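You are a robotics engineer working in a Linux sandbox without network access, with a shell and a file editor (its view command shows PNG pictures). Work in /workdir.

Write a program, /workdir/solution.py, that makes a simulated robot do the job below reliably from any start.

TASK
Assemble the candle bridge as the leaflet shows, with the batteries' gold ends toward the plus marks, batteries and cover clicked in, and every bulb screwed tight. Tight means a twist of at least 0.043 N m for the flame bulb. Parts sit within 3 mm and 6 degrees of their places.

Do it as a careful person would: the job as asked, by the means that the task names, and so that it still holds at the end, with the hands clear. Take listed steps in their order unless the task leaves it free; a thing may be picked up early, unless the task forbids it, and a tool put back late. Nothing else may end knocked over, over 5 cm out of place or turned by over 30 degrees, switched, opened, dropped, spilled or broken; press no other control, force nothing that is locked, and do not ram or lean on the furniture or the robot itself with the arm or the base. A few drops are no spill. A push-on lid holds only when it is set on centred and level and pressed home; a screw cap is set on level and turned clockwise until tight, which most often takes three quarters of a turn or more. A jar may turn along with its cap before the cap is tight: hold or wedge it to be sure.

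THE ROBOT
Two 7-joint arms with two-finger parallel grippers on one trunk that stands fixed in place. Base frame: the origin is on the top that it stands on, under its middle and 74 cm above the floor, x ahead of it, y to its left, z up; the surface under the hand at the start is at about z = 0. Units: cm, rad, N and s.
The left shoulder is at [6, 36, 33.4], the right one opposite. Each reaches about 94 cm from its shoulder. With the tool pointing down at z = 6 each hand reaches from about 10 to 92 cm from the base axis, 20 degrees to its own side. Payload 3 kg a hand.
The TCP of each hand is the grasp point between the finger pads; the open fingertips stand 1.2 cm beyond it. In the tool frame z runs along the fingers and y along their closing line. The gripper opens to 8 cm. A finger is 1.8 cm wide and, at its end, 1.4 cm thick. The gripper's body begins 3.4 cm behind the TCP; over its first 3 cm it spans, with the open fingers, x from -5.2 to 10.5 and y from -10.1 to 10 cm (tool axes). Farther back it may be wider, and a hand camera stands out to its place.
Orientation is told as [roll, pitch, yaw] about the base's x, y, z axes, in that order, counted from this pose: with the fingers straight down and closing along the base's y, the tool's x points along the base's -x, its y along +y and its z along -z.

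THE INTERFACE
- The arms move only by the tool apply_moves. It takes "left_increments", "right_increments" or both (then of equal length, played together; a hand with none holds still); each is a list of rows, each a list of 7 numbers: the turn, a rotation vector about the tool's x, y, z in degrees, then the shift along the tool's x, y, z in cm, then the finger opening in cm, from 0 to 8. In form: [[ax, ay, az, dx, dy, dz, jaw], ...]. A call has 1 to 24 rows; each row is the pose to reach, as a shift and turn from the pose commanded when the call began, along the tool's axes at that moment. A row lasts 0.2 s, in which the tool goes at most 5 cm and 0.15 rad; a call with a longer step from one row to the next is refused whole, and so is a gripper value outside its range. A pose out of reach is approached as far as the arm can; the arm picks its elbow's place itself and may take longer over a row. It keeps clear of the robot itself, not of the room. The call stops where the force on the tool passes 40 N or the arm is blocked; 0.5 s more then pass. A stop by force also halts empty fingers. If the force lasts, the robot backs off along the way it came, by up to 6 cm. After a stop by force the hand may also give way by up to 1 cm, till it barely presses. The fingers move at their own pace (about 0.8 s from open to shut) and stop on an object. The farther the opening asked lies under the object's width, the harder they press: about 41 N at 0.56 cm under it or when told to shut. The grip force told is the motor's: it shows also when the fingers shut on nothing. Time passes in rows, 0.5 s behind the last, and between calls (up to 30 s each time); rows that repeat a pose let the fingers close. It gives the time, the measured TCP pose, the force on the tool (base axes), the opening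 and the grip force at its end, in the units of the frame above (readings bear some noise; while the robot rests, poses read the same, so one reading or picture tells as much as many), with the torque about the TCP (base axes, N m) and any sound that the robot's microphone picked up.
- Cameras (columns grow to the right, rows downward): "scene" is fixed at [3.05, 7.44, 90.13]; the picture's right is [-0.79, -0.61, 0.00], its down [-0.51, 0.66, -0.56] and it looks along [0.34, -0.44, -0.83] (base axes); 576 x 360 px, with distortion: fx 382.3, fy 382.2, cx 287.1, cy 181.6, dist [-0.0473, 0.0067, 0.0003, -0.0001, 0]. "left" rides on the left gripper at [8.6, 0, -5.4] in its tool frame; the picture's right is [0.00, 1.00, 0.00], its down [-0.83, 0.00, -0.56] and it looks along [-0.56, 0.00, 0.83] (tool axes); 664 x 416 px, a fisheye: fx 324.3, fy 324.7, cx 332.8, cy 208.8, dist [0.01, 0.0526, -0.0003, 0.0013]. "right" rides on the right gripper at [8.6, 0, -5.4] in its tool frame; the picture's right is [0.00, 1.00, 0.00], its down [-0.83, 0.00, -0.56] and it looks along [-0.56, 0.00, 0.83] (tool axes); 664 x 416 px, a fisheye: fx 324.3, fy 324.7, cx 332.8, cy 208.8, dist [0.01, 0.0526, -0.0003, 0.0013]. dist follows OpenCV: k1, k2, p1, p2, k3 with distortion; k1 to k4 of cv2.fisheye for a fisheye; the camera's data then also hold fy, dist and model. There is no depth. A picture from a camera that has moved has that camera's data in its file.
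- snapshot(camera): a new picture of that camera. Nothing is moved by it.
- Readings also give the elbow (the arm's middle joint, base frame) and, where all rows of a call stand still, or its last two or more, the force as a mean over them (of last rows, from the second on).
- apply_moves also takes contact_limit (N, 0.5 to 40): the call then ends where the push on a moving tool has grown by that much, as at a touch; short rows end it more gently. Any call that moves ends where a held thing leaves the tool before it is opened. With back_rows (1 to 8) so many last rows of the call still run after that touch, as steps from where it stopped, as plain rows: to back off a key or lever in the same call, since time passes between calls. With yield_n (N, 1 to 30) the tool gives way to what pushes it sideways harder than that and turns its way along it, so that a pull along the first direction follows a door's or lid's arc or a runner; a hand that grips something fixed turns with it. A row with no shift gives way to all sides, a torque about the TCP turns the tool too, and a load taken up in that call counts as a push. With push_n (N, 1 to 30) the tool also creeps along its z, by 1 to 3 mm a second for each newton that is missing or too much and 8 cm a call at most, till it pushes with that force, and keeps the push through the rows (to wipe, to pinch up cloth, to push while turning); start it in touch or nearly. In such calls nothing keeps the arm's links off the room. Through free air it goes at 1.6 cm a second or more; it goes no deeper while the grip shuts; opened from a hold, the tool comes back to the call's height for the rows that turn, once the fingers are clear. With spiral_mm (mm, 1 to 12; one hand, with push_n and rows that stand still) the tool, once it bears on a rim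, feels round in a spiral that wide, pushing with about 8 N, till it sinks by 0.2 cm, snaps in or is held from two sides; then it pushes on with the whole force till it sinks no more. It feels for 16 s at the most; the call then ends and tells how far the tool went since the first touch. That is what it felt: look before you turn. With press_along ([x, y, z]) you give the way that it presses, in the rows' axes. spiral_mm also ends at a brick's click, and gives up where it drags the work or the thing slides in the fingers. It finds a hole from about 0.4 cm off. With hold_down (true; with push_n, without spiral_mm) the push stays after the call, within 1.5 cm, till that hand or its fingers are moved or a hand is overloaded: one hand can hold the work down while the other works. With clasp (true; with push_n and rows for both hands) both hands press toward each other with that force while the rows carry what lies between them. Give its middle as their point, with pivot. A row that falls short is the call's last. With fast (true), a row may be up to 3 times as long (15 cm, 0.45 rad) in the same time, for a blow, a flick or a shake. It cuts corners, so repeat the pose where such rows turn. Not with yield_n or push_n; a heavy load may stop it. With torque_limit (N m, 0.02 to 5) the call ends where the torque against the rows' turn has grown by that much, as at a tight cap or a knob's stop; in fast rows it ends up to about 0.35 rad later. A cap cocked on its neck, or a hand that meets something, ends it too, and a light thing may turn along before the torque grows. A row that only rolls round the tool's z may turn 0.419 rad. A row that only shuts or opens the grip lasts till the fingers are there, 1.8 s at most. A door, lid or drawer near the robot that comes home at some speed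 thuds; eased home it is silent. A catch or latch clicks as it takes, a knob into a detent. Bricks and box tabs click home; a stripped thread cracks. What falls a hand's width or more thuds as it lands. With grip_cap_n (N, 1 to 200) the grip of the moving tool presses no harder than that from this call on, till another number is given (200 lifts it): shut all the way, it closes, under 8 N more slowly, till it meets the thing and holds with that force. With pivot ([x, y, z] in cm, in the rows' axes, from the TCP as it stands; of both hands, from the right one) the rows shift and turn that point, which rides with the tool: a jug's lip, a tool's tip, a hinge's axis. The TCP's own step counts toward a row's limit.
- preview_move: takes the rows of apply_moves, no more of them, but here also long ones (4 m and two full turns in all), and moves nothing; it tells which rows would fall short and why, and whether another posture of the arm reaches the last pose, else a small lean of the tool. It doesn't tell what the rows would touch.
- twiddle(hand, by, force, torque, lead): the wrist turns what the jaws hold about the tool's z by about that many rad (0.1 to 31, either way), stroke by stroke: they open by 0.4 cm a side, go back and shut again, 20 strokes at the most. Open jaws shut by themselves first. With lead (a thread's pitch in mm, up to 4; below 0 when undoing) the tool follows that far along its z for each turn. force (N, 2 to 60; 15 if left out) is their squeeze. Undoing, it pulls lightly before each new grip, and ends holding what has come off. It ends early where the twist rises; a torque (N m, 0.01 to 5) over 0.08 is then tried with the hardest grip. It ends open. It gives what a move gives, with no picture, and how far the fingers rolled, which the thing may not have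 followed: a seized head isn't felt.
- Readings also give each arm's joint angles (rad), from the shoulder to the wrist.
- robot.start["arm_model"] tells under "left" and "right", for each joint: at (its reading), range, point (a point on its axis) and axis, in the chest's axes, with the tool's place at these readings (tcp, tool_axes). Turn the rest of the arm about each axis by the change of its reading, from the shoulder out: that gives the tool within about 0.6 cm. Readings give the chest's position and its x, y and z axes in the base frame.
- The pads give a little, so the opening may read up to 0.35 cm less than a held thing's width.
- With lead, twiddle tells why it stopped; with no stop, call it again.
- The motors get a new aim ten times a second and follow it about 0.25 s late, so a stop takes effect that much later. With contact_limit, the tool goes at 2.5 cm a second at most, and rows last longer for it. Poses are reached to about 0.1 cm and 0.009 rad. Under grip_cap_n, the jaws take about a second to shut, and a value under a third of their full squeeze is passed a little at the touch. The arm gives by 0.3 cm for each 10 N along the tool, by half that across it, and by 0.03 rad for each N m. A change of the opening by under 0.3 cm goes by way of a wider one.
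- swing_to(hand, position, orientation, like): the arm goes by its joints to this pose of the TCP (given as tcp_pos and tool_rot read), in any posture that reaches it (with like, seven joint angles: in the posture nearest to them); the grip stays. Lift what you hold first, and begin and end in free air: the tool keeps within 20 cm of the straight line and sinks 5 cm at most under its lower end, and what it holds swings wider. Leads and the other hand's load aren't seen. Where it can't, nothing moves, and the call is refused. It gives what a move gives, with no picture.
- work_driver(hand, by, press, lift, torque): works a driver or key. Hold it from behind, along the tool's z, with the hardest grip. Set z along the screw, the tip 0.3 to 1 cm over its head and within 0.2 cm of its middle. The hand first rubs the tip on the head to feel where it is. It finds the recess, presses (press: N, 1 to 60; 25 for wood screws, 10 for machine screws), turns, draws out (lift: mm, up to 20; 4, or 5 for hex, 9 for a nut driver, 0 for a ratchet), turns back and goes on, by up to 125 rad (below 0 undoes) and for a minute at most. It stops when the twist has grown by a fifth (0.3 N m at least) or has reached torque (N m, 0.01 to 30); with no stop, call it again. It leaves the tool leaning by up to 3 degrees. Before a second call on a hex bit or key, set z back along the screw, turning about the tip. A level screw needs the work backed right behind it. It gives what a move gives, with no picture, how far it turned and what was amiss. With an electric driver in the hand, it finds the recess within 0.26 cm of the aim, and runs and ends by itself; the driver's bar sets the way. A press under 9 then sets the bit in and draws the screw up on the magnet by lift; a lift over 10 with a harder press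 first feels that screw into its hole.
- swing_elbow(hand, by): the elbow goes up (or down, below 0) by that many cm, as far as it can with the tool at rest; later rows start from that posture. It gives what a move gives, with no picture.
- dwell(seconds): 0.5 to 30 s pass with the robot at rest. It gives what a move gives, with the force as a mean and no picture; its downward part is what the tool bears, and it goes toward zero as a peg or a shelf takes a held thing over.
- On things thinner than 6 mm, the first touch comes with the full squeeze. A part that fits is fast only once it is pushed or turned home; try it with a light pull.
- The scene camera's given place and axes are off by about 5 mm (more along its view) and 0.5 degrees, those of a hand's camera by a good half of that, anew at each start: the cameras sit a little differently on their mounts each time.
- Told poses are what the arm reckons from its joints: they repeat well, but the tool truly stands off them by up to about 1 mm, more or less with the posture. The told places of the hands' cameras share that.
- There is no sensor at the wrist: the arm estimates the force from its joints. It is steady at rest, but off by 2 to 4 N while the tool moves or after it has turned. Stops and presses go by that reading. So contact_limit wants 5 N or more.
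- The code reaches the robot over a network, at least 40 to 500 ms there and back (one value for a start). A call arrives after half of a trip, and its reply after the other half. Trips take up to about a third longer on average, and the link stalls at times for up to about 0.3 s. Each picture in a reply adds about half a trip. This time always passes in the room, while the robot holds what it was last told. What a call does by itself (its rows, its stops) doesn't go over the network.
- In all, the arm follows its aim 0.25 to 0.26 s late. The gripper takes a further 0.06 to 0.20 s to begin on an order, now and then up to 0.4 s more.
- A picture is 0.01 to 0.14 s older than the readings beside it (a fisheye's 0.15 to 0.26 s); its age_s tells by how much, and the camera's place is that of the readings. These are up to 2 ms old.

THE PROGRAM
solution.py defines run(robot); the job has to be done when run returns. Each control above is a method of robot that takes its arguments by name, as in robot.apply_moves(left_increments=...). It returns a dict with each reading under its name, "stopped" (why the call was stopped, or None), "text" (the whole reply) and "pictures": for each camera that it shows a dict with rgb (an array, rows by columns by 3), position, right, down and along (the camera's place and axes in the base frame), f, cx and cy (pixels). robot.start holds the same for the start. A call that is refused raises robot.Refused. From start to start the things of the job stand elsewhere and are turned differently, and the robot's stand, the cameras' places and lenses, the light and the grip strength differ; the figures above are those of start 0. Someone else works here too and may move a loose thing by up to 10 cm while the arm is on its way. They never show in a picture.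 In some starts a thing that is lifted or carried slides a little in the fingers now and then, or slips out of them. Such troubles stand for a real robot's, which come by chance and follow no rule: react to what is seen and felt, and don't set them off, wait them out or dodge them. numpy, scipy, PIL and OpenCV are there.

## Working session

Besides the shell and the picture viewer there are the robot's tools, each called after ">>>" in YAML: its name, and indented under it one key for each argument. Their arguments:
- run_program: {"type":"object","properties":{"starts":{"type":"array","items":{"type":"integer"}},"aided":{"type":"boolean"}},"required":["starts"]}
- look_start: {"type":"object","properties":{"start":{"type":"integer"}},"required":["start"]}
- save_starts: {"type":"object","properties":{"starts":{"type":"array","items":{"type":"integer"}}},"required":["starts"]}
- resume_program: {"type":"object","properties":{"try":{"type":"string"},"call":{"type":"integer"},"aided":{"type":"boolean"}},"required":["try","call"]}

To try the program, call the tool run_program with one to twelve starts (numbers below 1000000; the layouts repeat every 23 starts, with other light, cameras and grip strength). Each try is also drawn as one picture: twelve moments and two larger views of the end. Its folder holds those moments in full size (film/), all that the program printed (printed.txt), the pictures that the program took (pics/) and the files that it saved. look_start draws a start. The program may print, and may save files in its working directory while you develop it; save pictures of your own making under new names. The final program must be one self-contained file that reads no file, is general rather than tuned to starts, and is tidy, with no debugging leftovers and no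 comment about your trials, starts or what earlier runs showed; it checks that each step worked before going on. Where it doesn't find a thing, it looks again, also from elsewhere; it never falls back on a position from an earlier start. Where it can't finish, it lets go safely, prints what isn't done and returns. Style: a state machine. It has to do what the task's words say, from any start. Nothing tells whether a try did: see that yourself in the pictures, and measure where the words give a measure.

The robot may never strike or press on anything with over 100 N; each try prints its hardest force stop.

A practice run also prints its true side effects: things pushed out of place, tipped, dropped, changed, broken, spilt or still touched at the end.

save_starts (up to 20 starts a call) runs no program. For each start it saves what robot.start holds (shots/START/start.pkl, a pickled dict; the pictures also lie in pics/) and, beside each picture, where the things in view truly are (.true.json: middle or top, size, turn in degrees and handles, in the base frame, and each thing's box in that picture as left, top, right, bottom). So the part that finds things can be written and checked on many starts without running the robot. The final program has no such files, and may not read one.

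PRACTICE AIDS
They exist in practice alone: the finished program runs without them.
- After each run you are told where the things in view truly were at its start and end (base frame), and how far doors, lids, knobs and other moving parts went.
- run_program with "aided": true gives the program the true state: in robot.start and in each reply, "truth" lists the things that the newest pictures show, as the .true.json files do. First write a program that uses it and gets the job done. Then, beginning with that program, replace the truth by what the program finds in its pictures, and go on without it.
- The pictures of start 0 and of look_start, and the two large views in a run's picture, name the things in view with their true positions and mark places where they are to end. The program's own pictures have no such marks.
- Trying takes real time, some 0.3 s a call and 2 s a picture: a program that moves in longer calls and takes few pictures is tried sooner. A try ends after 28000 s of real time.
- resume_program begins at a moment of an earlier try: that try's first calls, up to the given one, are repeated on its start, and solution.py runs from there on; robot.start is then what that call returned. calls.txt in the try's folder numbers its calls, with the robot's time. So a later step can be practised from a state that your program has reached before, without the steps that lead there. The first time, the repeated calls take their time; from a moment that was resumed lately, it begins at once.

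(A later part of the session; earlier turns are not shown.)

```bash
cd /workdir; cat src/i_hand.py; cat src/a_head.py | sed -n 1,135p; cat runs/*039*207*/printed.txt 2>/dev/null | head -60; ls runs | tail -15
```

```text
# ---------------------------------------------------------------- the robot

SQUEEZE = {BATTERY: 25, COVER: 25, RING: 20, SLEEVE: 20, BULB: 15, BRIDGE: 40}   # N
TIGHT = 0.06   # N m, with a margin over the twist that is asked for
PITCH = 1.5    # mm, of the bulbs' thread


class Refusal(Trouble):
    """The robot did not take a call."""


class Link:
    """Passes calls on to the robot; keeps its newest readings and what its microphone has heard."""

    def __init__(self, robot):
        self.robot, self.readings, self.heard = robot, dict(robot.start), ""

    def call(self, control, **arguments):
        try:
            reply = getattr(self.robot, control)(**arguments)
        except self.robot.Refused as refusal:
            raise Refusal(f"{control} was refused: {refusal}") from None
        self.readings.update(reply)
        self.heard += "".join(row for row in reply["text"].splitlines() if row.startswith("heard"))
        return reply


class Hand:
    """One arm with its gripper and camera."""

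    def __init__(self, link, name):
        self.link, self.name, self.jaw = link, name, 8.0
        self.held = None   # the part in the fingers, in the tool's frame
        start = link.readings
        self.arm = Arm(start["arm_model"][name], Pose(vec(*start["chest position"]), np.array(start["chest axes"]).T))
        self.camera = Camera(start["pictures"][name], self.pose)

    def reading(self, key):
        return np.array(self.link.readings[f"{self.name}_{key}"], float)

    @property
    def pose(self):
        return Pose(self.reading("tcp_pos"), Rotation.from_euler("xyz", self.reading("tool_rot")).as_matrix() @ TOOL_DOWN)

    @property
    def q(self):
        return self.reading("joint angles")

    @property
    def opening(self):
        return float(self.reading("opening"))

    def play(self, poses, **options):
        """Plays the poses as rows, till a touch or the end of the arm's reach."""
        for first in range(0, len(poses), 24):
            steps = [self.pose.inverse().times(pose) for pose in poses[first:first + 24]]
            rows = [[*np.degrees(to_rotvec(step.R)).tolist(), *step.p.tolist(), self.jaw] for step in steps]
            reply = self.link.call("apply_moves", **{f"{self.name}_increments": rows}, **options)
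            if reply["stopped"] and "as was asked" not in reply["stopped"]:
                raise Trouble(reply["stopped"])
            if reply["stopped"] or "out of reach" in reply["text"]:
                break

    def move(self, pose):
        """Goes straight to the pose; downward it goes slowly, and stops at a touch."""
        self.play(line([self.pose, pose], 2.5), **({"contact_limit": 15} if pose.p[2] < self.pose.p[2] - 0.5 else {}))
        distance, angle = self.pose.gap(pose)
        if distance > 0.5 or angle > 0.06:
            raise Trouble("the hand does not get to its pose")

    def feel(self, pose, force, step=0.5):
        """Goes toward the pose till it meets something; tells by how much it fell short."""
        self.play(line([self.pose, pose], step), contact_limit=force)
        return self.pose.gap(pose)[0]

    def set_jaw(self, opening, **options):
        self.jaw = min(float(opening), 8.0)
        self.play([self.pose] * 2, **options)

    def swing(self, q, pose=None, splits=4):
        """Goes by the joints to a posture. A swing that bows far off its straight line or is refused is halved;
        the shortest go by rows."""
        goal, middle = pose or self.arm.pose(q), (self.q + q) / 2
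        way = self.arm.joints(np.linspace(self.q, q, 12))[2]
        if norm(way - np.linspace(way[0], way[-1], 12)).max() < 9 and way[[0, -1], 2].min() - way[:, 2].min() < 3:
            angles = Rotation.from_matrix(goal.R @ TOOL_DOWN).as_euler("xyz")
            with contextlib.suppress(Refusal):
                reply = self.link.call("swing_to", hand=self.name, position=goal.p.tolist(), orientation=angles.tolist(),
                                       like=q.tolist())
                if reply["stopped"]:
                    raise Trouble(reply["stopped"])
                return
        if splits and np.abs(q - middle).max() > 0.1:
            self.swing(middle, None, splits - 1)
            self.swing(q, pose, splits - 1)
        else:
            self.move(goal)
            if np.abs(self.q - q).max() > 0.5:
                raise Trouble("the arm does not get into the posture")

    def look(self):
        self.link.call("dwell", seconds=0.5)
        rgb = self.link.call("snapshot", camera=self.name)["pictures"][self.name]["rgb"]
        return View(rgb, self.camera, self.pose, self.opening, self.held)

    def twist(self, stroke):
        """One stroke of turning a bulb clockwise; tells how far the fingers rolled, and whether it was tight."""
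        reply = self.link.call("twiddle", hand=self.name, by=stroke, force=SQUEEZE[BULB], torque=TIGHT, lead=PITCH)
        self.jaw = self.opening
        tight = "torque asked for" in (reply["stopped"] or "")
        return reply["fingers rolled"], tight
"""Assembles the candle bridge: batteries, cover, drip rings, sleeves and bulbs, in the leaflet's order.

All lengths are in cm and all places in the base frame, unless a name or a comment says otherwise.
"""
import contextlib
import enum
import functools
import itertools
from collections import namedtuple

import cv2
import numpy as np
from scipy import ndimage
from scipy.spatial import ConvexHull
from scipy.spatial.transform import Rotation

HANDS = ("left", "right")
UP = np.array([0.0, 0.0, 1.0])
TOOL_DOWN = np.diag([-1.0, 1.0, -1.0])


# ---------------------------------------------------------------- geometry

def vec(*values):
    return np.array(values, float)


def dot(a, b):
    return np.einsum("...i,...i", a, b)


def norm(v):
    return np.sqrt(dot(v, v))


def cross(a, b):
    return a[..., [1, 2, 0]] * b[..., [2, 0, 1]] - a[..., [2, 0, 1]] * b[..., [1, 2, 0]]


def unit(v):
    return v / (norm(v)[..., None] + 1e-12)


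def wrap(angle):
    return (angle + np.pi) % (2 * np.pi) - np.pi


def turn(axis, angle):
    """Rotation matrices about one unit axis, for one angle or an array of them."""
    k = cross(np.eye(3), axis)
    angle = np.asarray(angle, float)[..., None, None]
    return np.eye(3) + np.sin(angle) * k + (1 - np.cos(angle)) * (k @ k)


def from_rotvec(v):
    return Rotation.from_rotvec(v).as_matrix()


def to_rotvec(R):
    return Rotation.from_matrix(R).as_rotvec()


def tool_axes(yaw, pitch=0.0, roll=0.0):
    """The tool's axes; a pitch below zero leans the hand toward its camera's side."""
    return turn(UP, yaw) @ turn(vec(0, 1, 0), pitch) @ turn(vec(1, 0, 0), roll) @ TOOL_DOWN


class Pose(namedtuple("Pose", "p R")):
    """A place and axes."""

    def apply(self, points):
        return np.asarray(points, float) @ self.R.T + self.p

    def local(self, points):
        return (np.asarray(points, float) - self.p) @ self.R

    def times(self, other):
        return Pose(self.apply(other.p), self.R @ other.R)

    def inverse(self):
        return Pose(-self.p @ self.R, self.R.T)

    def shifted(self, by):
        return Pose(self.p + by, self.R)

    def raised(self, by):
        return self.shifted(by * UP)

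    def backed(self, by):
        return self.shifted(-by * self.R[:, 2])

    def rolled(self, by):
        return Pose(self.p, self.R @ turn(UP, by))

    def at_height(self, z):
        return self.raised(z - self.p[2])

    def nudged(self, step):
        """Shifted by step[:3] and turned about its own origin by step[3:], in the outer axes."""
        return Pose(self.p + step[:3], from_rotvec(step[3:]) @ self.R)

    def toward(self, other, share):
        return Pose(self.p + share * (other.p - self.p), self.R @ from_rotvec(share * to_rotvec(self.R.T @ other.R)))

    def gap(self, other):
        """Distance and angle to another pose."""
        return norm(other.p - self.p), norm(to_rotvec(self.R.T @ other.R))


def level_pose(x, y, z, yaw):
    return Pose(vec(x, y, z), turn(UP, yaw))


def line(poses, step=3.0):
    """Poses at short steps along the straight lines through the given ones, without the first."""
    between = []
    for a, b in zip(poses, poses[1:]):
        distance, angle = a.gap(b)
        count = int(max(distance / step, angle / 0.135)) + 1
        between += [a.toward(b, (i + 1) / count) for i in range(count)]
    return between


def stacked(poses):
    return np.array([pose.p for pose in poses]), np.array([pose.R for pose in poses])


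def from_bar(points, middle, half):
    """How far the points lie from a line that reaches from its middle by `half` either way."""
    offsets = points - middle
    return norm(offsets - np.clip(dot(offsets, half) / dot(half, half), -1, 1)[..., None] * half)


def heading(direction):
    return np.arctan2(direction[1], direction[0])
done: battery at -3 cm
pick: the fingers closed to 0.0 cm at the battery
done: battery at +3 cm
done: cover at +0 cm
done: drip ring at -12 cm
done: drip ring at +12 cm
done: drip ring at -6 cm
done: drip ring at +6 cm
done: drip ring at +0 cm
done: sleeve at -12 cm
done: sleeve at +12 cm
look: the hand does not get to its pose
done: sleeve at -6 cm
insert: the sleeve does not go onto its place
insert: the sleeve does not go onto its place
done: sleeve at +6 cm
done: sleeve at +0 cm
done: bulb at -12 cm
done: bulb at +12 cm
the bulb at -6 cm is not on its seat
pick: the bulb has left the fingers
survey: the bridge is not to be seen at its place
survey: the bridge is not to be seen at its place
check: the bridge is not to be seen at its place
done: bulb at -6 cm
done: bulb at +6 cm
done: bulb at +0 cm
the candle bridge is assembled
037_start202
037_start204
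037_start206
038_start194
038_start3
039_start207
039_start208
039_start209
039_start211
039_start212
039_start214
039_start216
039_start218
039_start219
039_start221
```

```bash
cd /workdir; cat src/d_view.py src/e_find.py
```

```text
# ---------------------------------------------------------------- pictures

# Hue (degrees) and saturation of each colour once the table's tint is taken out: none, full, full, none.
COLOURS = {
    "red": ((-16, -8, 9, 15), (0.35, 0.48, 1.0, 1.1)),
    "gold": ((37, 40.5, 60, 75), (0.2, 0.33, 1.0, 1.1)),
    "amber": ((33.5, 36, 40.5, 43), (0.25, 0.36, 0.6, 0.72)),
    "dark wood": ((0, 5, 23, 27), (0.12, 0.2, 1.0, 1.1)),
    "green": ((115, 130, 156, 168), (0.25, 0.34, 1.0, 1.1)),
    "blue": ((222, 229, 245, 260), (0.12, 0.2, 1.0, 1.1)),
    "mat": ((95, 120, 165, 185), (0.08, 0.14, 1.0, 1.1)),
    "blue mat": ((200, 212, 240, 255), (0.12, 0.18, 1.0, 1.1)),
    "grey": ((-50, -45, 325, 330), (-0.2, -0.1, 0.14, 0.22)),
}


def ramp(values, corners):
    return np.interp(values, corners, (0, 1, 1, 0)).astype(np.float32)


def table_tint(rgb):
    """The colour of the bright, nearly grey surface that fills most of a picture."""
    pixels = rgb[:int(0.67 * len(rgb)):4, ::4].reshape(-1, 3) + 1.0
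    logs = np.log(pixels)
    tints = logs - logs.mean(1, keepdims=True)
    bright = (pixels.mean(1) >= np.median(pixels.mean(1))) & (pixels.max(1) < 250)
    tint = np.zeros(3)
    for width in (0.3, 0.08):
        alike = bright & (norm(tints - tint) < width)
        if alike.any():
            tint = np.median(tints[alike], 0)
    return tint


class Camera:
    """A hand's fisheye camera: its lens, its tint, and how it sits on the tool."""

    def __init__(self, picture, tool):
        u, _, vt = np.linalg.svd(np.array([picture["right"], picture["down"], picture["along"]]).T)
        self.told = self.mount = tool.inverse().times(Pose(vec(*picture["position"]), u @ vt))
        self.focal, self.centre = vec(picture["f"], picture["fy"]), vec(picture["cx"], picture["cy"])
        angles = np.linspace(0, 1.6, 800)
        self.lens = angles, angles * np.polyval([*picture["dist"][::-1], 1], angles ** 2)
        self.tints = []


class View:
    """A picture from a hand's camera; `held` is the part in its fingers, in the tool's frame."""

    def __init__(self, rgb, camera, tool, opening, held=None):
        self.rgb, self.camera, self.tool, self.opening, self.held = rgb, camera, tool, opening, held
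        self.smooth = cv2.GaussianBlur(rgb.astype(np.float32), (0, 0), 0.8)

    @property
    def pose(self):
        return self.tool.times(self.camera.mount)

    def project(self, points):
        q = self.pose.local(points)
        off_axis = norm(q[..., :2]) + 1e-9
        bent = np.interp(np.arctan2(off_axis, q[..., 2]), *self.camera.lens)
        return q[..., :2] * (bent / off_axis)[..., None] * self.camera.focal + self.camera.centre

    def on_level(self, pixels, z):
        """Where the rays of the pixels meet a level plane."""
        m = (pixels - self.camera.centre) / self.camera.focal
        angle = np.interp(norm(m), *self.camera.lens[::-1])[..., None]
        rays = np.concatenate([unit(m) * np.sin(angle), np.cos(angle)], -1) @ self.pose.R.T
        return self.pose.p + rays * (z - self.pose.p[2]) / np.minimum(rays[..., 2:], -0.05)

    @functools.lru_cache(maxsize=72)
    def colour(self, name):
        """How much each pixel is of the named colour, from 0 to 1."""
        if name == "open":
            return self.past_fingers()
        if name == "hsv":
            hsv = cv2.cvtColor(self.smooth * np.exp(-np.median(self.camera.tints, 0)).astype(np.float32), cv2.COLOR_RGB2HSV)
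            hsv[..., 0] = (hsv[..., 0] + 40) % 360 - 40
            hsv[..., 2] /= np.percentile(hsv[::4, ::4, 2], 85)
            return hsv
        hue, saturation, value = np.moveaxis(self.colour("hsv"), -1, 0)
        if name == "glare":
            return ramp(self.smooth[..., :2].min(-1), (232, 246, 300, 301))
        if name == "black":
            return ramp(value, (-2, -1, 0.33, 0.48)) * ramp(saturation, (-2, -1, 0.14, 0.24))
        if name == "white":
            return ramp(value, (0.35, 0.5, 9, 10)) * self.colour("grey")
        if name == "things":
            return 1 - np.maximum.reduce([self.colour(bare) for bare in ("grey", "mat", "blue mat")])
        hues, saturations = COLOURS[name]
        share = ramp(hue, hues) * ramp(saturation, saturations)
        return np.maximum(share, 0.8 * self.colour("glare")) if name == "gold" else share

    def past_fingers(self):
        """1 where the picture shows the room, 0 where it shows the gripper or what that holds."""
        height, width = self.rgb.shape[:2]
        mask = np.ones((height, width), np.uint8)
        bodies = [(solid.corners + vec(0, self.opening / 2, 0)) * vec(1, side, 1) for solid in FINGER for side in (1, -1)]
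        for corners in bodies + ([self.held.pose.apply(self.held.kind.corners)] if self.held else []):
            cv2.fillConvexPoly(mask, cv2.convexHull(self.project(self.tool.apply(corners)).round().astype(np.int32)), 0)
        palm = self.project(self.tool.apply([[2.0, y, -3.4] for y in np.linspace(-10, 10, 21)]))
        cv2.fillPoly(mask, [np.vstack([palm, [[width + 99, height + 99], [-99, height + 99]]]).astype(np.int32)], 0)
        return cv2.erode(mask, np.ones((7, 7), np.uint8), borderValue=0).astype(np.float32)

    @staticmethod
    def sample(image, pixels):
        count = pixels.size // 2
        grid = np.zeros((count // 256 + 1, 256, 2), np.float32)
        grid.reshape(-1, 2)[:count] = pixels.reshape(-1, 2)
        values = cv2.remap(image, grid, None, cv2.INTER_LINEAR)
        return values.reshape(-1, *image.shape[2:])[:count].reshape(*pixels.shape[:-1], *image.shape[2:])

    def colour_at(self, name, points):
        return self.sample(self.colour(name), self.project(points))

    def colours_at(self, names, pixels):
        """Each row of pixels is looked up in its own colour."""
        shares = np.zeros(pixels.shape[:-1])
        for name in set(names.tolist()) - {""}:
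            shares[names == name] = self.sample(self.colour(name), pixels[names == name])
        return shares

    def shows(self, points, others=(), margin=0.1):
        visible = self.colour_at("open", points) > 0.5
        eye = self.pose.p
        rays = unit(points - eye)
        for other in others:
            near = visible & in_line(rays, other.pose.p - eye, other.kind.radius + margin)
            if near.any():
                visible[near] = ~other.hides(points[near], eye, margin)
        return visible


# ---------------------------------------------------------------- fitting shapes to pictures

class Trace:
    """The contrast that a picture has across edges expected at `points`, up to `span` pixels either way."""

    def __init__(self, view, points, tangents, outward, colours, span):
        self.view, self.points = view, points
        pixels = view.project(points)
        slopes = (view.project(points[:, None] + 0.01 * np.eye(3)) - pixels[:, None]) / 0.01
        along = unit(np.einsum("nk,nkj->nj", tangents, slopes))
        normals = along[:, ::-1] * vec(1, -1)
        normals *= np.where(dot(np.einsum("nkj,nj->nk", slopes, normals), outward) < 0, -1, 1)[:, None]
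        self.gains = np.einsum("nkj,nj->nk", slopes, normals)
        self.pixels, self.normals, self.span = pixels, normals, span
        offsets = np.arange(-span - 2, span + 2.1, 0.5)
        lines = pixels[:, None] + offsets[:, None] * normals[:, None]
        profile = sum(view.sample(view.smooth, lines + aside * along[:, None]) for aside in (-1, 0, 1)) / 3
        change = profile[:, 6:-2] - profile[:, 2:-6]
        brightness = change.mean(-1, keepdims=True)
        slope = norm(0.6 * brightness + 1.5 * (change - brightness))
        contrast = slope / (profile[:, 4:-4].mean(-1) + 60)
        share = view.colours_at(colours, lines)
        self.coloured = colours != ""
        self.drop = share[:, :-8] - share[:, 8:]
        self.strength = contrast / (contrast + 0.12) * (1 + 0.7 * self.drop)
        self.offsets = offsets[4:-4]
        before, middle, after = slope[:, :-2], slope[:, 1:-1], slope[:, 2:]
        self.peaks = np.where((middle > before) & (middle >= after), self.strength[:, 1:-1], 0)
        bend = np.minimum(before - 2 * middle + after, -1e-6)
        self.places = self.offsets[1:-1] + np.clip(0.25 * (before - after) / bend, -0.5, 0.5)

    def match(self, expected, window):
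        """The place and strength of the best edge near each expected offset."""
        merit = self.peaks * np.exp(-0.5 * ((self.places - expected[:, None]) / window) ** 2)
        best = np.arange(len(merit)), merit.argmax(1)
        return self.places[best], np.where(merit[best] > 0.01, self.peaks[best], 0)

    def support(self, expected):
        """The mean strength at the expected offsets, for each row of them."""
        columns = np.clip(2 * (expected + self.span) + 0.5, 0, len(self.offsets) - 1).astype(int)
        return self.strength.take(columns + len(self.offsets) * np.arange(len(self.points))).mean(-1)


def trace(view, thing, others=(), span=4):
    """The edges that the view should show of the thing; None if there are too few."""
    if not view.colour_at("open", thing.pose.apply(thing.kind.edges[::7, 0])).any():
        return None
    eye = view.pose.p
    points, tangents, first, second = np.moveaxis(thing.kind.edges @ thing.pose.R.T, 1, 0)
    points = points + thing.pose.p
    toward = unit(eye - points)
    facing = dot(first, toward) > 0, dot(second, toward) > 0
    outline = facing[0] != facing[1]
    chosen = (outline | (facing[0] & (dot(first, second) < 0.5))) & (norm(cross(tangents, toward)) > 0.3)
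    chosen[chosen] = view.shows(points[chosen], others)
    chosen[chosen] = ~thing.hides(points[chosen], eye, -0.03)
    if chosen.sum() < 8:
        return None
    colours = np.where(outline, thing.kind.edge_colours, "")
    return Trace(view, points[chosen], tangents[chosen], (first + second)[chosen], colours[chosen], span)


def motion_gains(found, about):
    """Pixels by which each edge moves for a shift (3 columns) and a turn about a point (3 more)."""
    return np.hstack([found.gains, cross(found.points - about, found.gains)])


def search(traces, gains, rounds=4, count=300):
    """The step, in units of its spread, that lays the edges on the most contrast."""
    random = np.random.default_rng(0)
    best = np.zeros(gains[0].shape[1])
    weights = unit(np.array([len(found.points) for found in traces], float)) ** 2
    for width in 0.45 ** np.arange(rounds):
        steps = best + width * np.vstack([np.zeros_like(best), random.normal(size=(count, len(best)))])
        merit = sum(weight * found.support(steps @ gain.T) for weight, found, gain in zip(weights, traces, gains))
        best = steps[np.argmax(merit - 0.003 * dot(steps, steps))]
    return best


def solve(traces, gains, step, prior=0.0, windows=(2.5, 1.8, 1.3, 1.0)):
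    """The least-squares step onto the nearest edges; `prior` is the step that is expected beforehand."""
    gain = np.vstack(gains)
    trust = np.concatenate([np.full(len(g), 4 / (1 + len(g) / 40)) for g in gains])
    for window in windows:
        places, strengths = np.hstack([found.match(g @ step, window) for found, g in zip(traces, gains)])
        weights = trust * strengths ** 2 / (1 + ((places - gain @ step) / (0.5 * window)) ** 2)
        step = np.linalg.solve(gain.T * weights @ gain + np.eye(len(step)), gain.T * weights @ places + prior)
    return step


def slide(thing, views, others):
    """Moves a thing that is long in its x to where its ends show best; a fit alone would cling to its long edges."""
    shifts = np.arange(-1.8, 1.8, 0.04)
    for _ in range(2):
        way = thing.pose.R[:, 0]
        traces = [found for found in (trace(view, thing, others, 50) for view in views) if found]
        merit = sum(len(found.points) * found.support(np.outer(shifts, found.gains @ way)) for found in traces)
        thing.pose = thing.pose.shifted(way * shifts[np.argmax(merit - 0.5 * shifts ** 2)])


def fit(thing, views, spread, others=(), span=8, rough=True):
    """Moves the thing onto its edges in the views; `spread` is how far it may be off in shift and turn."""
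    spread = vec(*spread)
    moved = np.zeros(6)
    for reach in ((span, 4) if rough else (4, 3)):
        traces = [found for found in (trace(view, thing, others, reach) for view in views) if found]
        if not traces:
            return False
        gains = [motion_gains(found, thing.pose.p) * spread for found in traces]
        step = solve(traces, gains, search(traces, gains) if rough else np.zeros(6), -moved)
        thing.pose = thing.pose.nudged(step * spread)
        if rough and thing.kind is COVER:
            slide(thing, views, others)
        moved, rough = moved + step, False
    return True


def pad_trace(view, span):
    """The edges of the two dark pads."""
    edges = []
    for mirror, (start, end, outward) in itertools.product((vec(1, 1, 1), vec(1, -1, 1)), PAD_EDGES):
        edges += [np.array([point + vec(0, view.opening / 2, 0), unit(end - start), outward]) * mirror
                  for point in np.linspace(start, end, 8)]
    points, tangents, outward = np.moveaxis(np.array(edges) @ view.tool.R.T, 1, 0)
    return Trace(view, points + view.tool.p, tangents, outward, np.array(["black"] * len(edges)), span)


def mount_gains(found):
    """Pixels by which each edge moves for a shift and a turn of the camera on its tool."""
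    return -(motion_gains(found, found.view.pose.p).reshape(-1, 3) @ found.view.tool.R).reshape(-1, 6)


def calibrate(views, bridge):
    """Sets each camera's mount so that the pads and the bridge appear where they do."""
    mount_spread, arm_spread = np.repeat([0.25, 0.005], 3), np.repeat([0.04, 0.001], 3)
    bridge_spread = vec(0.5, 0.5, 0.1, 0, 0, 0.02)
    cameras = list({view.camera: None for view in views})
    for camera in cameras:
        traces = [pad_trace(view, 24) for view in views if view.camera is camera][:4]
        step = search(traces, [0.2 * mount_gains(found)[:, :3] for found in traces], rounds=5, count=2000)
        camera.mount = camera.mount.shifted(0.2 * step)
    fit(bridge, views, bridge_spread, span=12)
    moved = np.zeros((1 + len(cameras) + len(views), 6))
    for windows in ((4, 3, 2), (2, 1.4, 1), (1.4, 1)):
        traces, gains = [], []
        for number, view in enumerate(views, 1 + len(cameras)):
            for found, on_bridge in ((pad_trace(view, 5), False), (trace(view, bridge, span=5), True)):
                if found:
                    gain = np.zeros((len(found.points), *moved.shape))
                    gain[:, 0] = on_bridge * bridge_spread * motion_gains(found, bridge.pose.p)
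                    gain[:, 1 + cameras.index(view.camera)] = mount_spread * mount_gains(found)
                    gain[:, number] = on_bridge * arm_spread * mount_gains(found)
                    traces.append(found)
                    gains.append(gain.reshape(len(gain), -1))
        steps = solve(traces, gains, np.zeros(moved.size), -moved.ravel(), windows).reshape(-1, 6)
        moved[:1 + len(cameras)] += steps[:1 + len(cameras)]
        bridge.pose = bridge.pose.nudged(steps[0] * bridge_spread)
        for camera, step in zip(cameras, steps[1:]):
            camera.mount = camera.mount.nudged(step * mount_spread)


# ---------------------------------------------------------------- finding things

LYING = turn(vec(0, 1, 0), np.pi / 2)


def stances(kind):
    """The ways in which the kind rests on a level surface, before any turn about the vertical."""
    if kind is COVER:
        return [*turn(vec(1, 0, 0), np.arange(4) * np.pi / 2), LYING, LYING.T]
    return [np.eye(3), LYING] if kind in (BATTERY, SLEEVE, BULB) else [np.eye(3)]


def likeness(kind, places, axes, views, others):
    """How well the views show the kind's colours at each of the poses, and not round about them."""
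    inside, around = np.zeros((2, len(kind.probes), 2, len(places)))
    for view in views:
        near = view.shows(places, others, -1.2)
        nearness = 30 / norm(places[near] - view.pose.p)
        for row, (colour, probes) in enumerate(kind.probes.items()):
            pixels = view.project(np.concatenate(probes) @ np.swapaxes(axes[near], 1, 2) + places[near, None])
            seen = view.sample(view.colour("open"), pixels)
            shares = np.stack([seen * view.sample(view.colour(colour), pixels), seen]) * nearness[:, None]
            for sums, half in zip((inside, around), np.split(shares, 2, -1)):
                sums[row][:, near] += half.mean(-1)
    return np.mean((inside[:, 0] / (inside[:, 1] + 0.2)) * (1 - around[:, 0] / (around[:, 1] + 1e-6)), 0)


def guesses(kind, views, where, random, count=3000):
    """Resting poses that put the kind's first colour on pixels of that colour."""
    colour, (probes, _) = next(iter(kind.probes.items()))
    ways, places, axes = stances(kind) + [np.eye(3)] * 20 * (kind is COVER), [], []   # a cover mostly stands upright
    for view in views:
        share = view.colour(colour) * view.colour("open")
        weights = np.cumsum(share * (1.01 - cv2.blur(share, (25, 25))) ** 2 + 1e-7, dtype=float)
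        rows, columns = np.unravel_index(np.searchsorted(weights, random.uniform(0, weights[-1], count)), share.shape)
        R = turn(UP, random.uniform(-np.pi, np.pi, count)) @ random.choice(ways, count)
        lift = 0 if kind is BRIDGE else random.choice([0, 0, 0, 0, 0.8, 1.2, 1.2, 3.4], count)
        offsets = rotate(R, random.choice(probes, count))
        heights = lift - (R[:, 2] @ kind.corners.T).min(1) * (kind is not BRIDGE) + offsets[:, 2]
        places.append(view.on_level(np.stack([columns, rows], 1), heights[:, None]) - offsets)
        axes.append(R)
    places, axes = np.concatenate(places), np.concatenate(axes)
    chosen = random.permutation(np.flatnonzero(where(places)))[:count]
    return places[chosen], axes[chosen]


def candidates(kind, views, others, where, most=30):
    """The poses at which the colours agree best, found by letting guesses wander."""
    random = np.random.default_rng(0)
    places, axes = guesses(kind, views, where, random)
    spread = vec(1, 1, 0, 0, 0, 0.12) if kind is BRIDGE else vec(0.7, 0.7, 0.3, 0.05, 0.05, 0.9 / kind.radius)
    for width in (1, 0.7, 0.5, 0.3, 0):
        feet = places[:, 2] + (axes[:, 2] @ kind.corners.T).min(1)
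        merit = likeness(kind, places, axes, views, others) - 0.04 * np.abs(feet) + 0.2 * np.minimum(feet, 0)
        best = []
        while len(best) < most and len(merit) and merit.max() > 0.1:
            best.append(merit.argmax())
            alike = axes[:, :, 2] @ axes[best[-1], :, 2]
            merit[(norm(places[:, :2] - places[best[-1], :2]) < 1.8) & ((np.abs(alike) if kind is SLEEVE else alike) > 0.5)] = 0
        if not best or not width:
            return [Thing(kind, Pose(places[i], axes[i])) for i in best]
        steps = width * spread * random.normal(size=(len(best), 50, 6)) * (np.arange(50) > 0)[:, None]
        places = (places[best, None] + steps[..., :3]).reshape(-1, 3)
        axes = from_rotvec(steps[..., 3:].reshape(-1, 3)) @ np.repeat(axes[best], 50, 0)


def top_agrees(cover, views, others):
    """How well the middle line of the cover's upper face has its colour: it is blue, unless the stripe is on top."""
    face = max((vec(0, 0, 1.56), vec(0, 0, -1.56), vec(0, 2, 0), vec(0, -2, 0)), key=lambda face: unit(face) @ cover.pose.R[2])
    points = cover.pose.apply(np.linspace(vec(-5, 0, 0), vec(5, 0, 0), 11) + face)
    blue = np.concatenate([view.colour_at("blue", points)[view.shows(points, others)] for view in views])
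    return (np.abs(blue - (face[2] > 0)).sum() + 1) / (len(blue) + 1)


def evidence(thing, views, others):
    """How well edges and colours show the thing at its pose, from 0 to about 1; None if nothing would."""
    traces = [found for found in (trace(view, thing, others, 1) for view in views) if found]
    if not traces:
        return None
    strength = np.concatenate([found.strength.max(1) for found in traces]).mean()
    drop = np.concatenate([found.drop[found.coloured].max(1) for found in traces])
    colours = likeness(thing.kind, thing.pose.p[None], thing.pose.R[None], views, others)[0]
    if thing.kind is COVER:
        colours *= top_agrees(thing, views, others)
    return np.sqrt(colours) * strength * drop.sum() / (len(drop) + 10)


def agreement(thing, views, others):
    """The share of the thing's edges that the views show right where they are expected."""
    traces = [found for found in (trace(view, thing, others, 3) for view in views) if found]
    places, strengths = np.hstack([np.zeros((2, 0)), *(found.match(np.zeros(len(found.points)), 1.5) for found in traces)])
    return np.sum((np.abs(places) < 1) & (strengths > 0.15)) / (len(places) + 8)


def at_rest(thing, slack):
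    """The nearest pose in which the thing rests squarely, if it is within so many rad of one."""
    for stance in stances(thing.kind):
        rolls = thing.kind.is_round and stance is LYING
        up = thing.pose.R @ (unit(thing.pose.R[2] * vec(1, 1, 0)) if rolls else stance[2])
        if thing.kind in (BATTERY, RING, SLEEVE) and up[2] < 0:
            up = -up
        if up[2] > np.cos(slack):
            return Pose(thing.pose.p, from_rotvec(cross(up, UP) / np.sinc(np.arccos(min(up[2], 1)) / np.pi)) @ thing.pose.R)


def refine(thing, views, others, span=8):
    """Fits a loose part freely, then lets it rest squarely, and on the table, where it nearly does."""
    turning = 1.0 / thing.kind.radius
    if not fit(thing, views, (0.4, 0.4, 0.3, 0.08, 0.08, 0.4 * turning), others, span):
        return False
    square = at_rest(thing, 0.15)
    if square:
        thing.pose = square
        on_table = thing.foot < 0.4
        thing.pose = square.raised(-thing.foot * on_table)
        fit(thing, views, (0.3, 0.3, 0.2 * (not on_table), 0, 0, 0.2 * turning), others, rough=False)
    return True


def motion(kind, old, new):
    """The rigid motion from one pose of a part to another, without any spin of a round part about its axis."""
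    R = new.R @ old.R.T
    if kind.is_round:
        a, b = old.R[:, 2], new.R[:, 2]
        R = from_rotvec(unit(cross(a, b)) * np.arccos(np.clip(a @ b, -1, 1)))
    return Pose(new.p - R @ old.p, R)


def overlap(a, b):
    """How deep two things reach into each other."""
    return -min(one.distance(other.pose.apply(other.kind.skin[:, 0])).min() for one, other in ((a, b), (b, a)))


def rules_out(known, thing):
    """Whether a thing can't be there besides a known one: it is the same one again, or reaches into it."""
    again = known.kind is thing.kind and norm((known.pose.p - thing.pose.p)[:2]) < 1.5 * thing.kind.corners[:, 1].max()
    return again or overlap(thing, known) > 0.5


def rolled_over(cover):
    """The cover at the same place on each of its other long faces."""
    covers = [Thing(COVER, Pose(cover.pose.p, cover.pose.R @ roll)) for roll in stances(COVER)[1:4]]
    return [Thing(COVER, other.pose.raised(cover.foot - other.foot)) for other in covers]


def find(kind, count, views, others, where, least):
    """Up to so many more things of the kind, besides the others; their evidence is at least `least`."""
    def rated(things):
        things = [thing for thing in things if refine(thing, views, others, 5) and where(thing.pose.p[None])[0]]
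        for thing in things:
            thing.evidence = evidence(thing, views, others) or 0
        return things

    found, rivals = [], rated(candidates(kind, views, others, where, 8 + 3 * count))
    if kind is COVER:
        rivals += rated(other for cover in rivals[:3] for other in rolled_over(cover))
    for thing in sorted(rivals, key=lambda thing: -thing.evidence):
        known = [*others, *found]
        if (len(found) < count and thing.evidence >= least and not any(rules_out(other, thing) for other in known)
                and (evidence(thing, views, known) or 0) >= least):
            found.append(thing)
    return found
```

```bash
cd /workdir; ls runs/039_start207 | head; grep -n "twiddle" runs/039_start207/calls.txt | sed -n 30,62p | cut -c1-260; cat src/g_scene.py
```

```text
calls.txt
film
film.png
pics
printed.txt
solution.py
808:808 1749.6 s twiddle
810:810 1760.0 s twiddle
812:812 1770.4 s twiddle
814:814 1786.0 s twiddle
816:816 1799.3 s twiddle
854:854 1881.5 s twiddle
856:856 1895.5 s twiddle
999:999 2173.0 s twiddle
1001:1001 2191.7 s twiddle
1003:1003 2203.0 s twiddle
1005:1005 2220.0 s twiddle
1007:1007 2231.3 s twiddle
1009:1009 2243.0 s twiddle
1011:1011 2254.6 s twiddle
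1013:1013 2273.4 s twiddle
1015:1015 2291.5 s twiddle
1017:1017 2302.2 s twiddle
1019:1019 2313.9 s twiddle
1021:1021 2325.6 s twiddle
1023:1023 2337.5 s twiddle
1025:1025 2349.3 s twiddle
1027:1027 2360.3 s twiddle
1029:1029 2377.3 s twiddle
1031:1031 2390.9 s twiddle
1059:1059 2445.1 s twiddle
1061:1061 2455.5 s twiddle
1063:1063 2466.0 s twiddle
1065:1065 2476.8 s twiddle
1067:1067 2487.1 s twiddle
1069:1069 2497.6 s twiddle
1071:1071 2508.1 s twiddle
1073:1073 2518.9 s twiddle
1075:1075 2529.7 s twiddle


# ---------------------------------------------------------------- the scene

# What the hands keep away from: the stand between the arms, its leaning mast and the way round behind that,
# the space under the leaflet, the wall, and the next workplace to the left.
STAND = Kind("stand", [rod(4.7, 0, 6, spacing=9), box((-11, 7.5), (-2.5, 2.5), (6, 10.5), spacing=9),
                       Solid([[x + front - 0.223 * z, y, z] for x, y, z in rod(3.6, 6, 110, spacing=90).corners
                              for front in (2.4, -50)], spacing=90)])
BEHIND_LEAFLET = Kind("leaflet", [box((0, 20), (-21, 21), (-1, 29.7), spacing=30)])
SURROUNDINGS = Kind("surroundings", [box((36.6, 60), (-150, 150), (0, 150), spacing=90),
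                                     box((-17, 17), (45, 110), (0, 3), spacing=90),
                                     box((-17, 17), (52, 110), (0, 16), spacing=90),
                                     box((16, 36), (50, 110), (0, 27), spacing=90)])
BASES = {"left": vec(6, 36), "right": vec(6, -36)}
COMPASS = turn(UP, np.radians(np.arange(0, 360, 10)))[:, 0]


class Seat:
    """Where a part is to end, in the bridge's frame. From `entry` above that the part meets the bridge,
    and `drops` tells how little each height above it is liked as the one at which the part is let go."""

    def __init__(self, kind, place, entry, drops):
        self.kind, self.entry, self.drops = kind, entry, drops
        self.pose = Pose(vec(*place), LYING if kind is BATTERY else np.eye(3))
        self.name = f"{kind.name} at {place[0]:+.0f} cm"
        self.empty()

    def empty(self):
        """Rings and sleeves are fast once they are on; the other parts have to be pressed or turned home."""
        self.filled, self.fast, self.done = False, self.kind in (RING, SLEEVE), False


def leaflet_steps():
    """The seats in the leaflet's order; the outer posts come first, which leaves the hand most room."""
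    return [*(Seat(BATTERY, (x, BOX_Y, 2.6), 1.7, {0.95: 0, 1.85: 0.3}) for x in (-2.8, 2.8)),
            Seat(COVER, (0, BOX_Y, 2.75), 2.7, {0.65: 0, 1.2: 1.5, 2.6: 5}),
            *(Seat(RING, (x, y, top - POST_LENGTH + 0.55), 7.0, {3.6: 0, 4.6: 0.25, 5.6: 0.5}) for x, y, top in POSTS),
            *(Seat(SLEEVE, (x, y, top - POST_LENGTH + 4.0), 5.9, {0.6: 0, 2.0: 0.25, 3.6: 0.5}) for x, y, top in POSTS),
            *(Seat(BULB, (x, y, top + 1.6), 1.0, {0.6: 0}) for x, y, top in POSTS)]


class Scene:
    """What is known of the things on the table."""

    def __init__(self, bridge, mat, leaflet):
        self.bridge, self.mat, self.leaflet = bridge, mat, leaflet
        self.keep_out = [Thing(STAND, level_pose(0, 0, 0, 0)), Thing(BEHIND_LEAFLET, leaflet.pose), Thing(SURROUNDINGS, mat.pose)]
        self.seats = leaflet_steps()
        self.loose = []
        self.clutter = Clutter()
        self.stale = True

    def take_stock(self, views, held):
        """Finds the loose parts that are still needed, besides the one that is held, and the clutter."""
        self.loose = []
        for kind in (COVER, SLEEVE, BATTERY, BULB, RING):
            count = sum(seat.kind is kind and not seat.filled for seat in self.seats) - bool(held and held.kind is kind)
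            if count:
                self.loose += find(kind, count, views, self.things(), self.on_workplace, 0.12)
        self.clutter.update(views, self.things())
        self.stale = False

    def part_at(self, seat):
        return Thing(seat.kind, self.bridge.pose.times(seat.pose))

    def things(self, *but):
        """All that may hide something or be in the way, but for the given things and seats."""
        seated = [self.part_at(seat) for seat in self.seats if seat.filled and seat not in but]
        return [thing for thing in (self.bridge, self.leaflet, *seated, *self.loose) if thing not in but]

    def on_workplace(self, places):
        local = self.mat.pose.local(places)[..., :2]
        return np.all((local > (-46, -54)) & (local < (37, 45)), -1)

    def distance(self, points, but=None, within=2.0):
        """How far the points lie from everything on the table."""
        flat = points.reshape(-1, 3)
        x, y, z = np.ascontiguousarray(flat.T)
        level = Thing(but.kind, at_rest(but, 0.4) or but.pose).foot if isinstance(but, Thing) else 0
        gaps = self.clutter.distance(flat, level)
        for thing in (*self.things(but, self.leaflet), *self.keep_out):
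            corners = thing.pose.apply(thing.kind.corners)
            low, high = corners.min(0) - within, corners.max(0) + within
            near = np.flatnonzero((x > low[0]) & (x < high[0]) & (y > low[1]) & (y < high[1]) & (z < high[2]))
            if len(near):
                gaps[near] = np.minimum(gaps[near], thing.distance(flat[near], within))
        return np.minimum(gaps, within).reshape(points.shape[:-1])

    def clearance(self, points, but=None):
        """The least room that each row of points of a hand has, also from the table and the arms' bases."""
        z = points[..., 2]
        columns = [norm(points[..., :2] - base) - np.interp(z, (15, 19, 40, 50), (10.5, 8.8, 8.8, 0)) for base in BASES.values()]
        return np.min([self.distance(points, but), *columns, np.where(z < 0.1, -1, z + 0.8)], 0).min(-1)

    def slides(self, points, shift, but):
        """Whether the points can be drawn so far and keep clear of the other things, or as clear as they are now."""
        gaps = self.distance(points + np.linspace(0, shift, 10)[:, None], but).min(1)
        return gaps.min() > min(gaps[0] - 0.1, 0.8)

    def way_out(self):
        """A short, free way by which the seats get clearly farther from a base that is too near; or None."""
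        seats = self.bridge.pose.apply([seat.pose.p for seat in self.seats])
        wanted = vec(*(25 if seat.kind in (BATTERY, COVER) else 23 for seat in self.seats))

        def lack(shift):
            places = (seats + shift)[:, :2]
            return np.max([13 - norm(places), *(wanted - norm(places - base) for base in BASES.values())])

        gaining = sorted((shift for shift in (*4.5 * COMPASS, *3.5 * COMPASS) if max(lack(shift), 0) + 1.5 < lack(0)), key=lack)
        plate = self.bridge.pose.apply(BRIDGE.solids[1].edges[:, 0])
        return next((shift for shift in gaining if self.slides(plate, shift, self.bridge)), None)

    def confinement(self, places, but=None):
        """How ill the places on the table suit a part: it should be clear of other things, and in reach of both hands."""
        floor, above = (self.distance(places * (1, 1, 0) + z * UP, but, within=11) for z in (0.5, 6))
        radii = np.array([norm(places[:, :2] - base) for base in BASES.values()])
        return 0.15 * np.maximum(np.abs(radii - 53) - 20, 0).sum(0) - 0.4 * np.minimum(floor, 6) - 0.2 * above

    def ways_off(self, part):
        """The short, free ways by which a part gets more room, the best first."""
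        shifts = np.vstack([10 * COMPASS, 5 * COMPASS, np.zeros(3)])
        costs, hull = self.confinement(part.pose.p + shifts, part), part.pose.apply(part.kind.hull)
        return [shifts[i] for i in costs.argsort() if costs[i] < costs[-1] - 0.2 and self.slides(hull, shifts[i], part)]

    def lying_on(self, part):
        """The loose parts that would be taken along if this one were lifted."""
        lifted = [Thing(part.kind, part.pose.raised(by)) for by in (0.8, 2.0)]
        return [other for other in self.loose if other is not part and norm(other.pose.p - part.pose.p) < 10
                and any(overlap(thing, other) > 0.25 for thing in lifted)]

    def in_the_way(self, part):
        """The loose parts that lie on this one, else those close by, the nearest first."""
        near = [other for other in self.loose if other is not part and norm(other.pose.p - part.pose.p) < 11]
        return self.lying_on(part) or sorted(near, key=lambda other: norm(other.pose.p - part.pose.p))

    def free_spots(self, part, count=8):
        """Bare places near the part that both hands reach, the best first."""
        points = FLOOR[::5, ::5][self.on_workplace(FLOOR[::5, ::5])]
        bare = (self.distance(points + 0.5 * UP, within=11) > part.kind.radius + 0.5) & (points[:, 0] > 12)
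        cost = np.where(bare, self.confinement(points) + 0.01 * norm(points - part.pose.p), np.inf)
        spots = []
        while len(spots) < count and np.isfinite(cost.min()):
            spots.append(points[cost.argmin()])
            cost[norm(points - spots[-1]) < 7] = np.inf
        return spots
```

```bash
cd /workdir; sed -n 840,1000p runs/039_start207/calls.txt | awk '{printf "%s:%s ", $1, $4} END{print ""}'; ls runs/039_start207/pics | grep -v json | awk -F_ '$1+0>=835 && $1+0<=1045' | tr '\n' ' '; cat dev/sheet.py; cat runs/039_start207/pics/$(ls runs/039_start207/pics | grep json | tail -1)
```

```text
840:apply_moves 841:apply_moves 842:apply_moves 843:dwell 844:snapshot 845:swing_to 846:swing_to 847:swing_to 848:swing_to 849:swing_to 850:swing_to 851:apply_moves 852:apply_moves 853:apply_moves 854:twiddle 855:apply_moves 856:twiddle 857:apply_moves 858:dwell 859:snapshot 860:swing_to 861:dwell 862:snapshot 863:swing_to 864:dwell 865:snapshot 866:apply_moves 867:dwell 868:snapshot 869:apply_moves 870:apply_moves 871:apply_moves 872:apply_moves 873:dwell 874:snapshot 875:dwell 876:apply_moves 877:apply_moves 878:swing_to 879:dwell 880:snapshot 881:swing_to 882:dwell 883:snapshot 884:swing_to 885:swing_to 886:swing_to 887:swing_to 888:dwell 889:snapshot 890:swing_to 891:dwell 892:snapshot 893:swing_to 894:dwell 895:snapshot 896:swing_to 897:dwell 898:snapshot 899:swing_to 900:dwell 901:snapshot 902:swing_to 903:dwell 904:snapshot 905:dwell 906:apply_moves 907:swing_to 908:dwell 909:snapshot 910:swing_to 911:dwell 912:snapshot 913:swing_to 914:dwell 915:snapshot 916:swing_to 917:dwell 918:snapshot 919:swing_to 920:dwell 921:snapshot 922:swing_to 923:swing_to 924:swing_to 925:swing_to 926:swing_to 927:dwell 928:snapshot 929:swing_to 930:dwell 931:snapshot 932:dwell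 933:apply_moves 934:swing_to 935:dwell 936:snapshot 937:swing_to 938:dwell 939:snapshot 940:swing_to 941:swing_to 942:swing_to 943:swing_to 944:dwell 945:snapshot 946:swing_to 947:dwell 948:snapshot 949:swing_to 950:dwell 951:snapshot 952:swing_to 953:dwell 954:snapshot 955:swing_to 956:dwell 957:snapshot 958:swing_to 959:dwell 960:snapshot 961:swing_to 962:dwell 963:snapshot 964:dwell 965:apply_moves 966:apply_moves 967:swing_to 968:dwell 969:snapshot 970:swing_to 971:dwell 972:snapshot 973:swing_to 974:dwell 975:snapshot 976:swing_to 977:dwell 978:snapshot 979:swing_to 980:dwell 981:snapshot 982:swing_to 983:swing_to 984:swing_to 985:swing_to 986:dwell 987:snapshot 988:swing_to 989:dwell 990:snapshot 991:swing_to 992:dwell 993:snapshot 994:swing_to 995:swing_to 996:apply_moves 997:apply_moves 998:apply_moves 999:twiddle 1000:apply_moves 
1001_left.png 1006_left.png 1009_left.png 1015_right.png 1018_right.png 1021_right.png 1024_right.png 1027_right.png 1030_right.png 1033_right.png 1039_right.png 1042_right.png 1045_right.png 840_right.png 843_right.png 846_right.png 886_right.png 890_right.png 893_right.png 899_right.png 903_right.png 906_right.png 912_right.png 927_left.png 930_left.png 934_left.png 937_left.png 943_left.png 949_left.png 952_left.png 958_right.png 961_right.png 964_right.png 967_right.png 970_right.png 973_right.png 978_right.png 981_right.png 984_right.png 987_right.png 990_right.png 998_left.png import sys,glob,cv2,numpy as np
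# sheet.py out run lo hi [step] [w]
out,run,lo,hi=sys.argv[1:5]; step=int(sys.argv[5]) if len(sys.argv)>5 else 1; w=int(sys.argv[6]) if len(sys.argv)>6 else 332
fs=[f for f in sorted(glob.glob(f'runs/{run}/pics/*t.png'),key=lambda f:int(f.split('/')[-1].split('_')[0])) if int(lo)<=int(f.split('/')[-1].split('_')[0])<=int(hi)][::step]; h=w*416//664; L=[]
for f in fs:
    o=cv2.resize((255*(cv2.imread(f)/255.)**.75).astype(np.uint8),(w,h),interpolation=cv2.INTER_AREA); cv2.putText(o,f.split('/')[-1][:-4],(3,16),0,.55,(0,0,255),2); L.append(o)
n=1660//w; L+=[L[0]*0]*(-len(L)%n); cv2.imwrite(out,np.vstack([np.hstack(L[i:i+n]) for i in range(0,len(L),n)])); print(len(fs))
{"position": [49.35, -4.93, 47.66], "right": [0.6456, 0.7637, -0.0008], "down": [0.7298, -0.6167, 0.295], "along": [0.2248, -0.191, -0.9555], "f": 324.3, "cx": 332.8, "cy": 208.8, "fy": 324.7, "dist": [0.01, 0.0526, -0.0003, 0.0013], "model": "fisheye", "age_s": 0.16}
```

```bash
cd /workdir; python3 dev/sheet.py v/a.png 039_start207 925 1090 1 332; ls runs/039_start207/pics | grep -v json | awk -F_ '$1+0>=1045 && $1+0<=1130' | sort -n | tr '\n' ' '
```

```text
37
1045_right.png 1049_right.png 1052_right.png 1058_left.png 1061_left.png 1064_left.png 1107_left.png 1114_right.png 1117_right.png 1123_right.png 1126_right.png 1129_right.png 
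```

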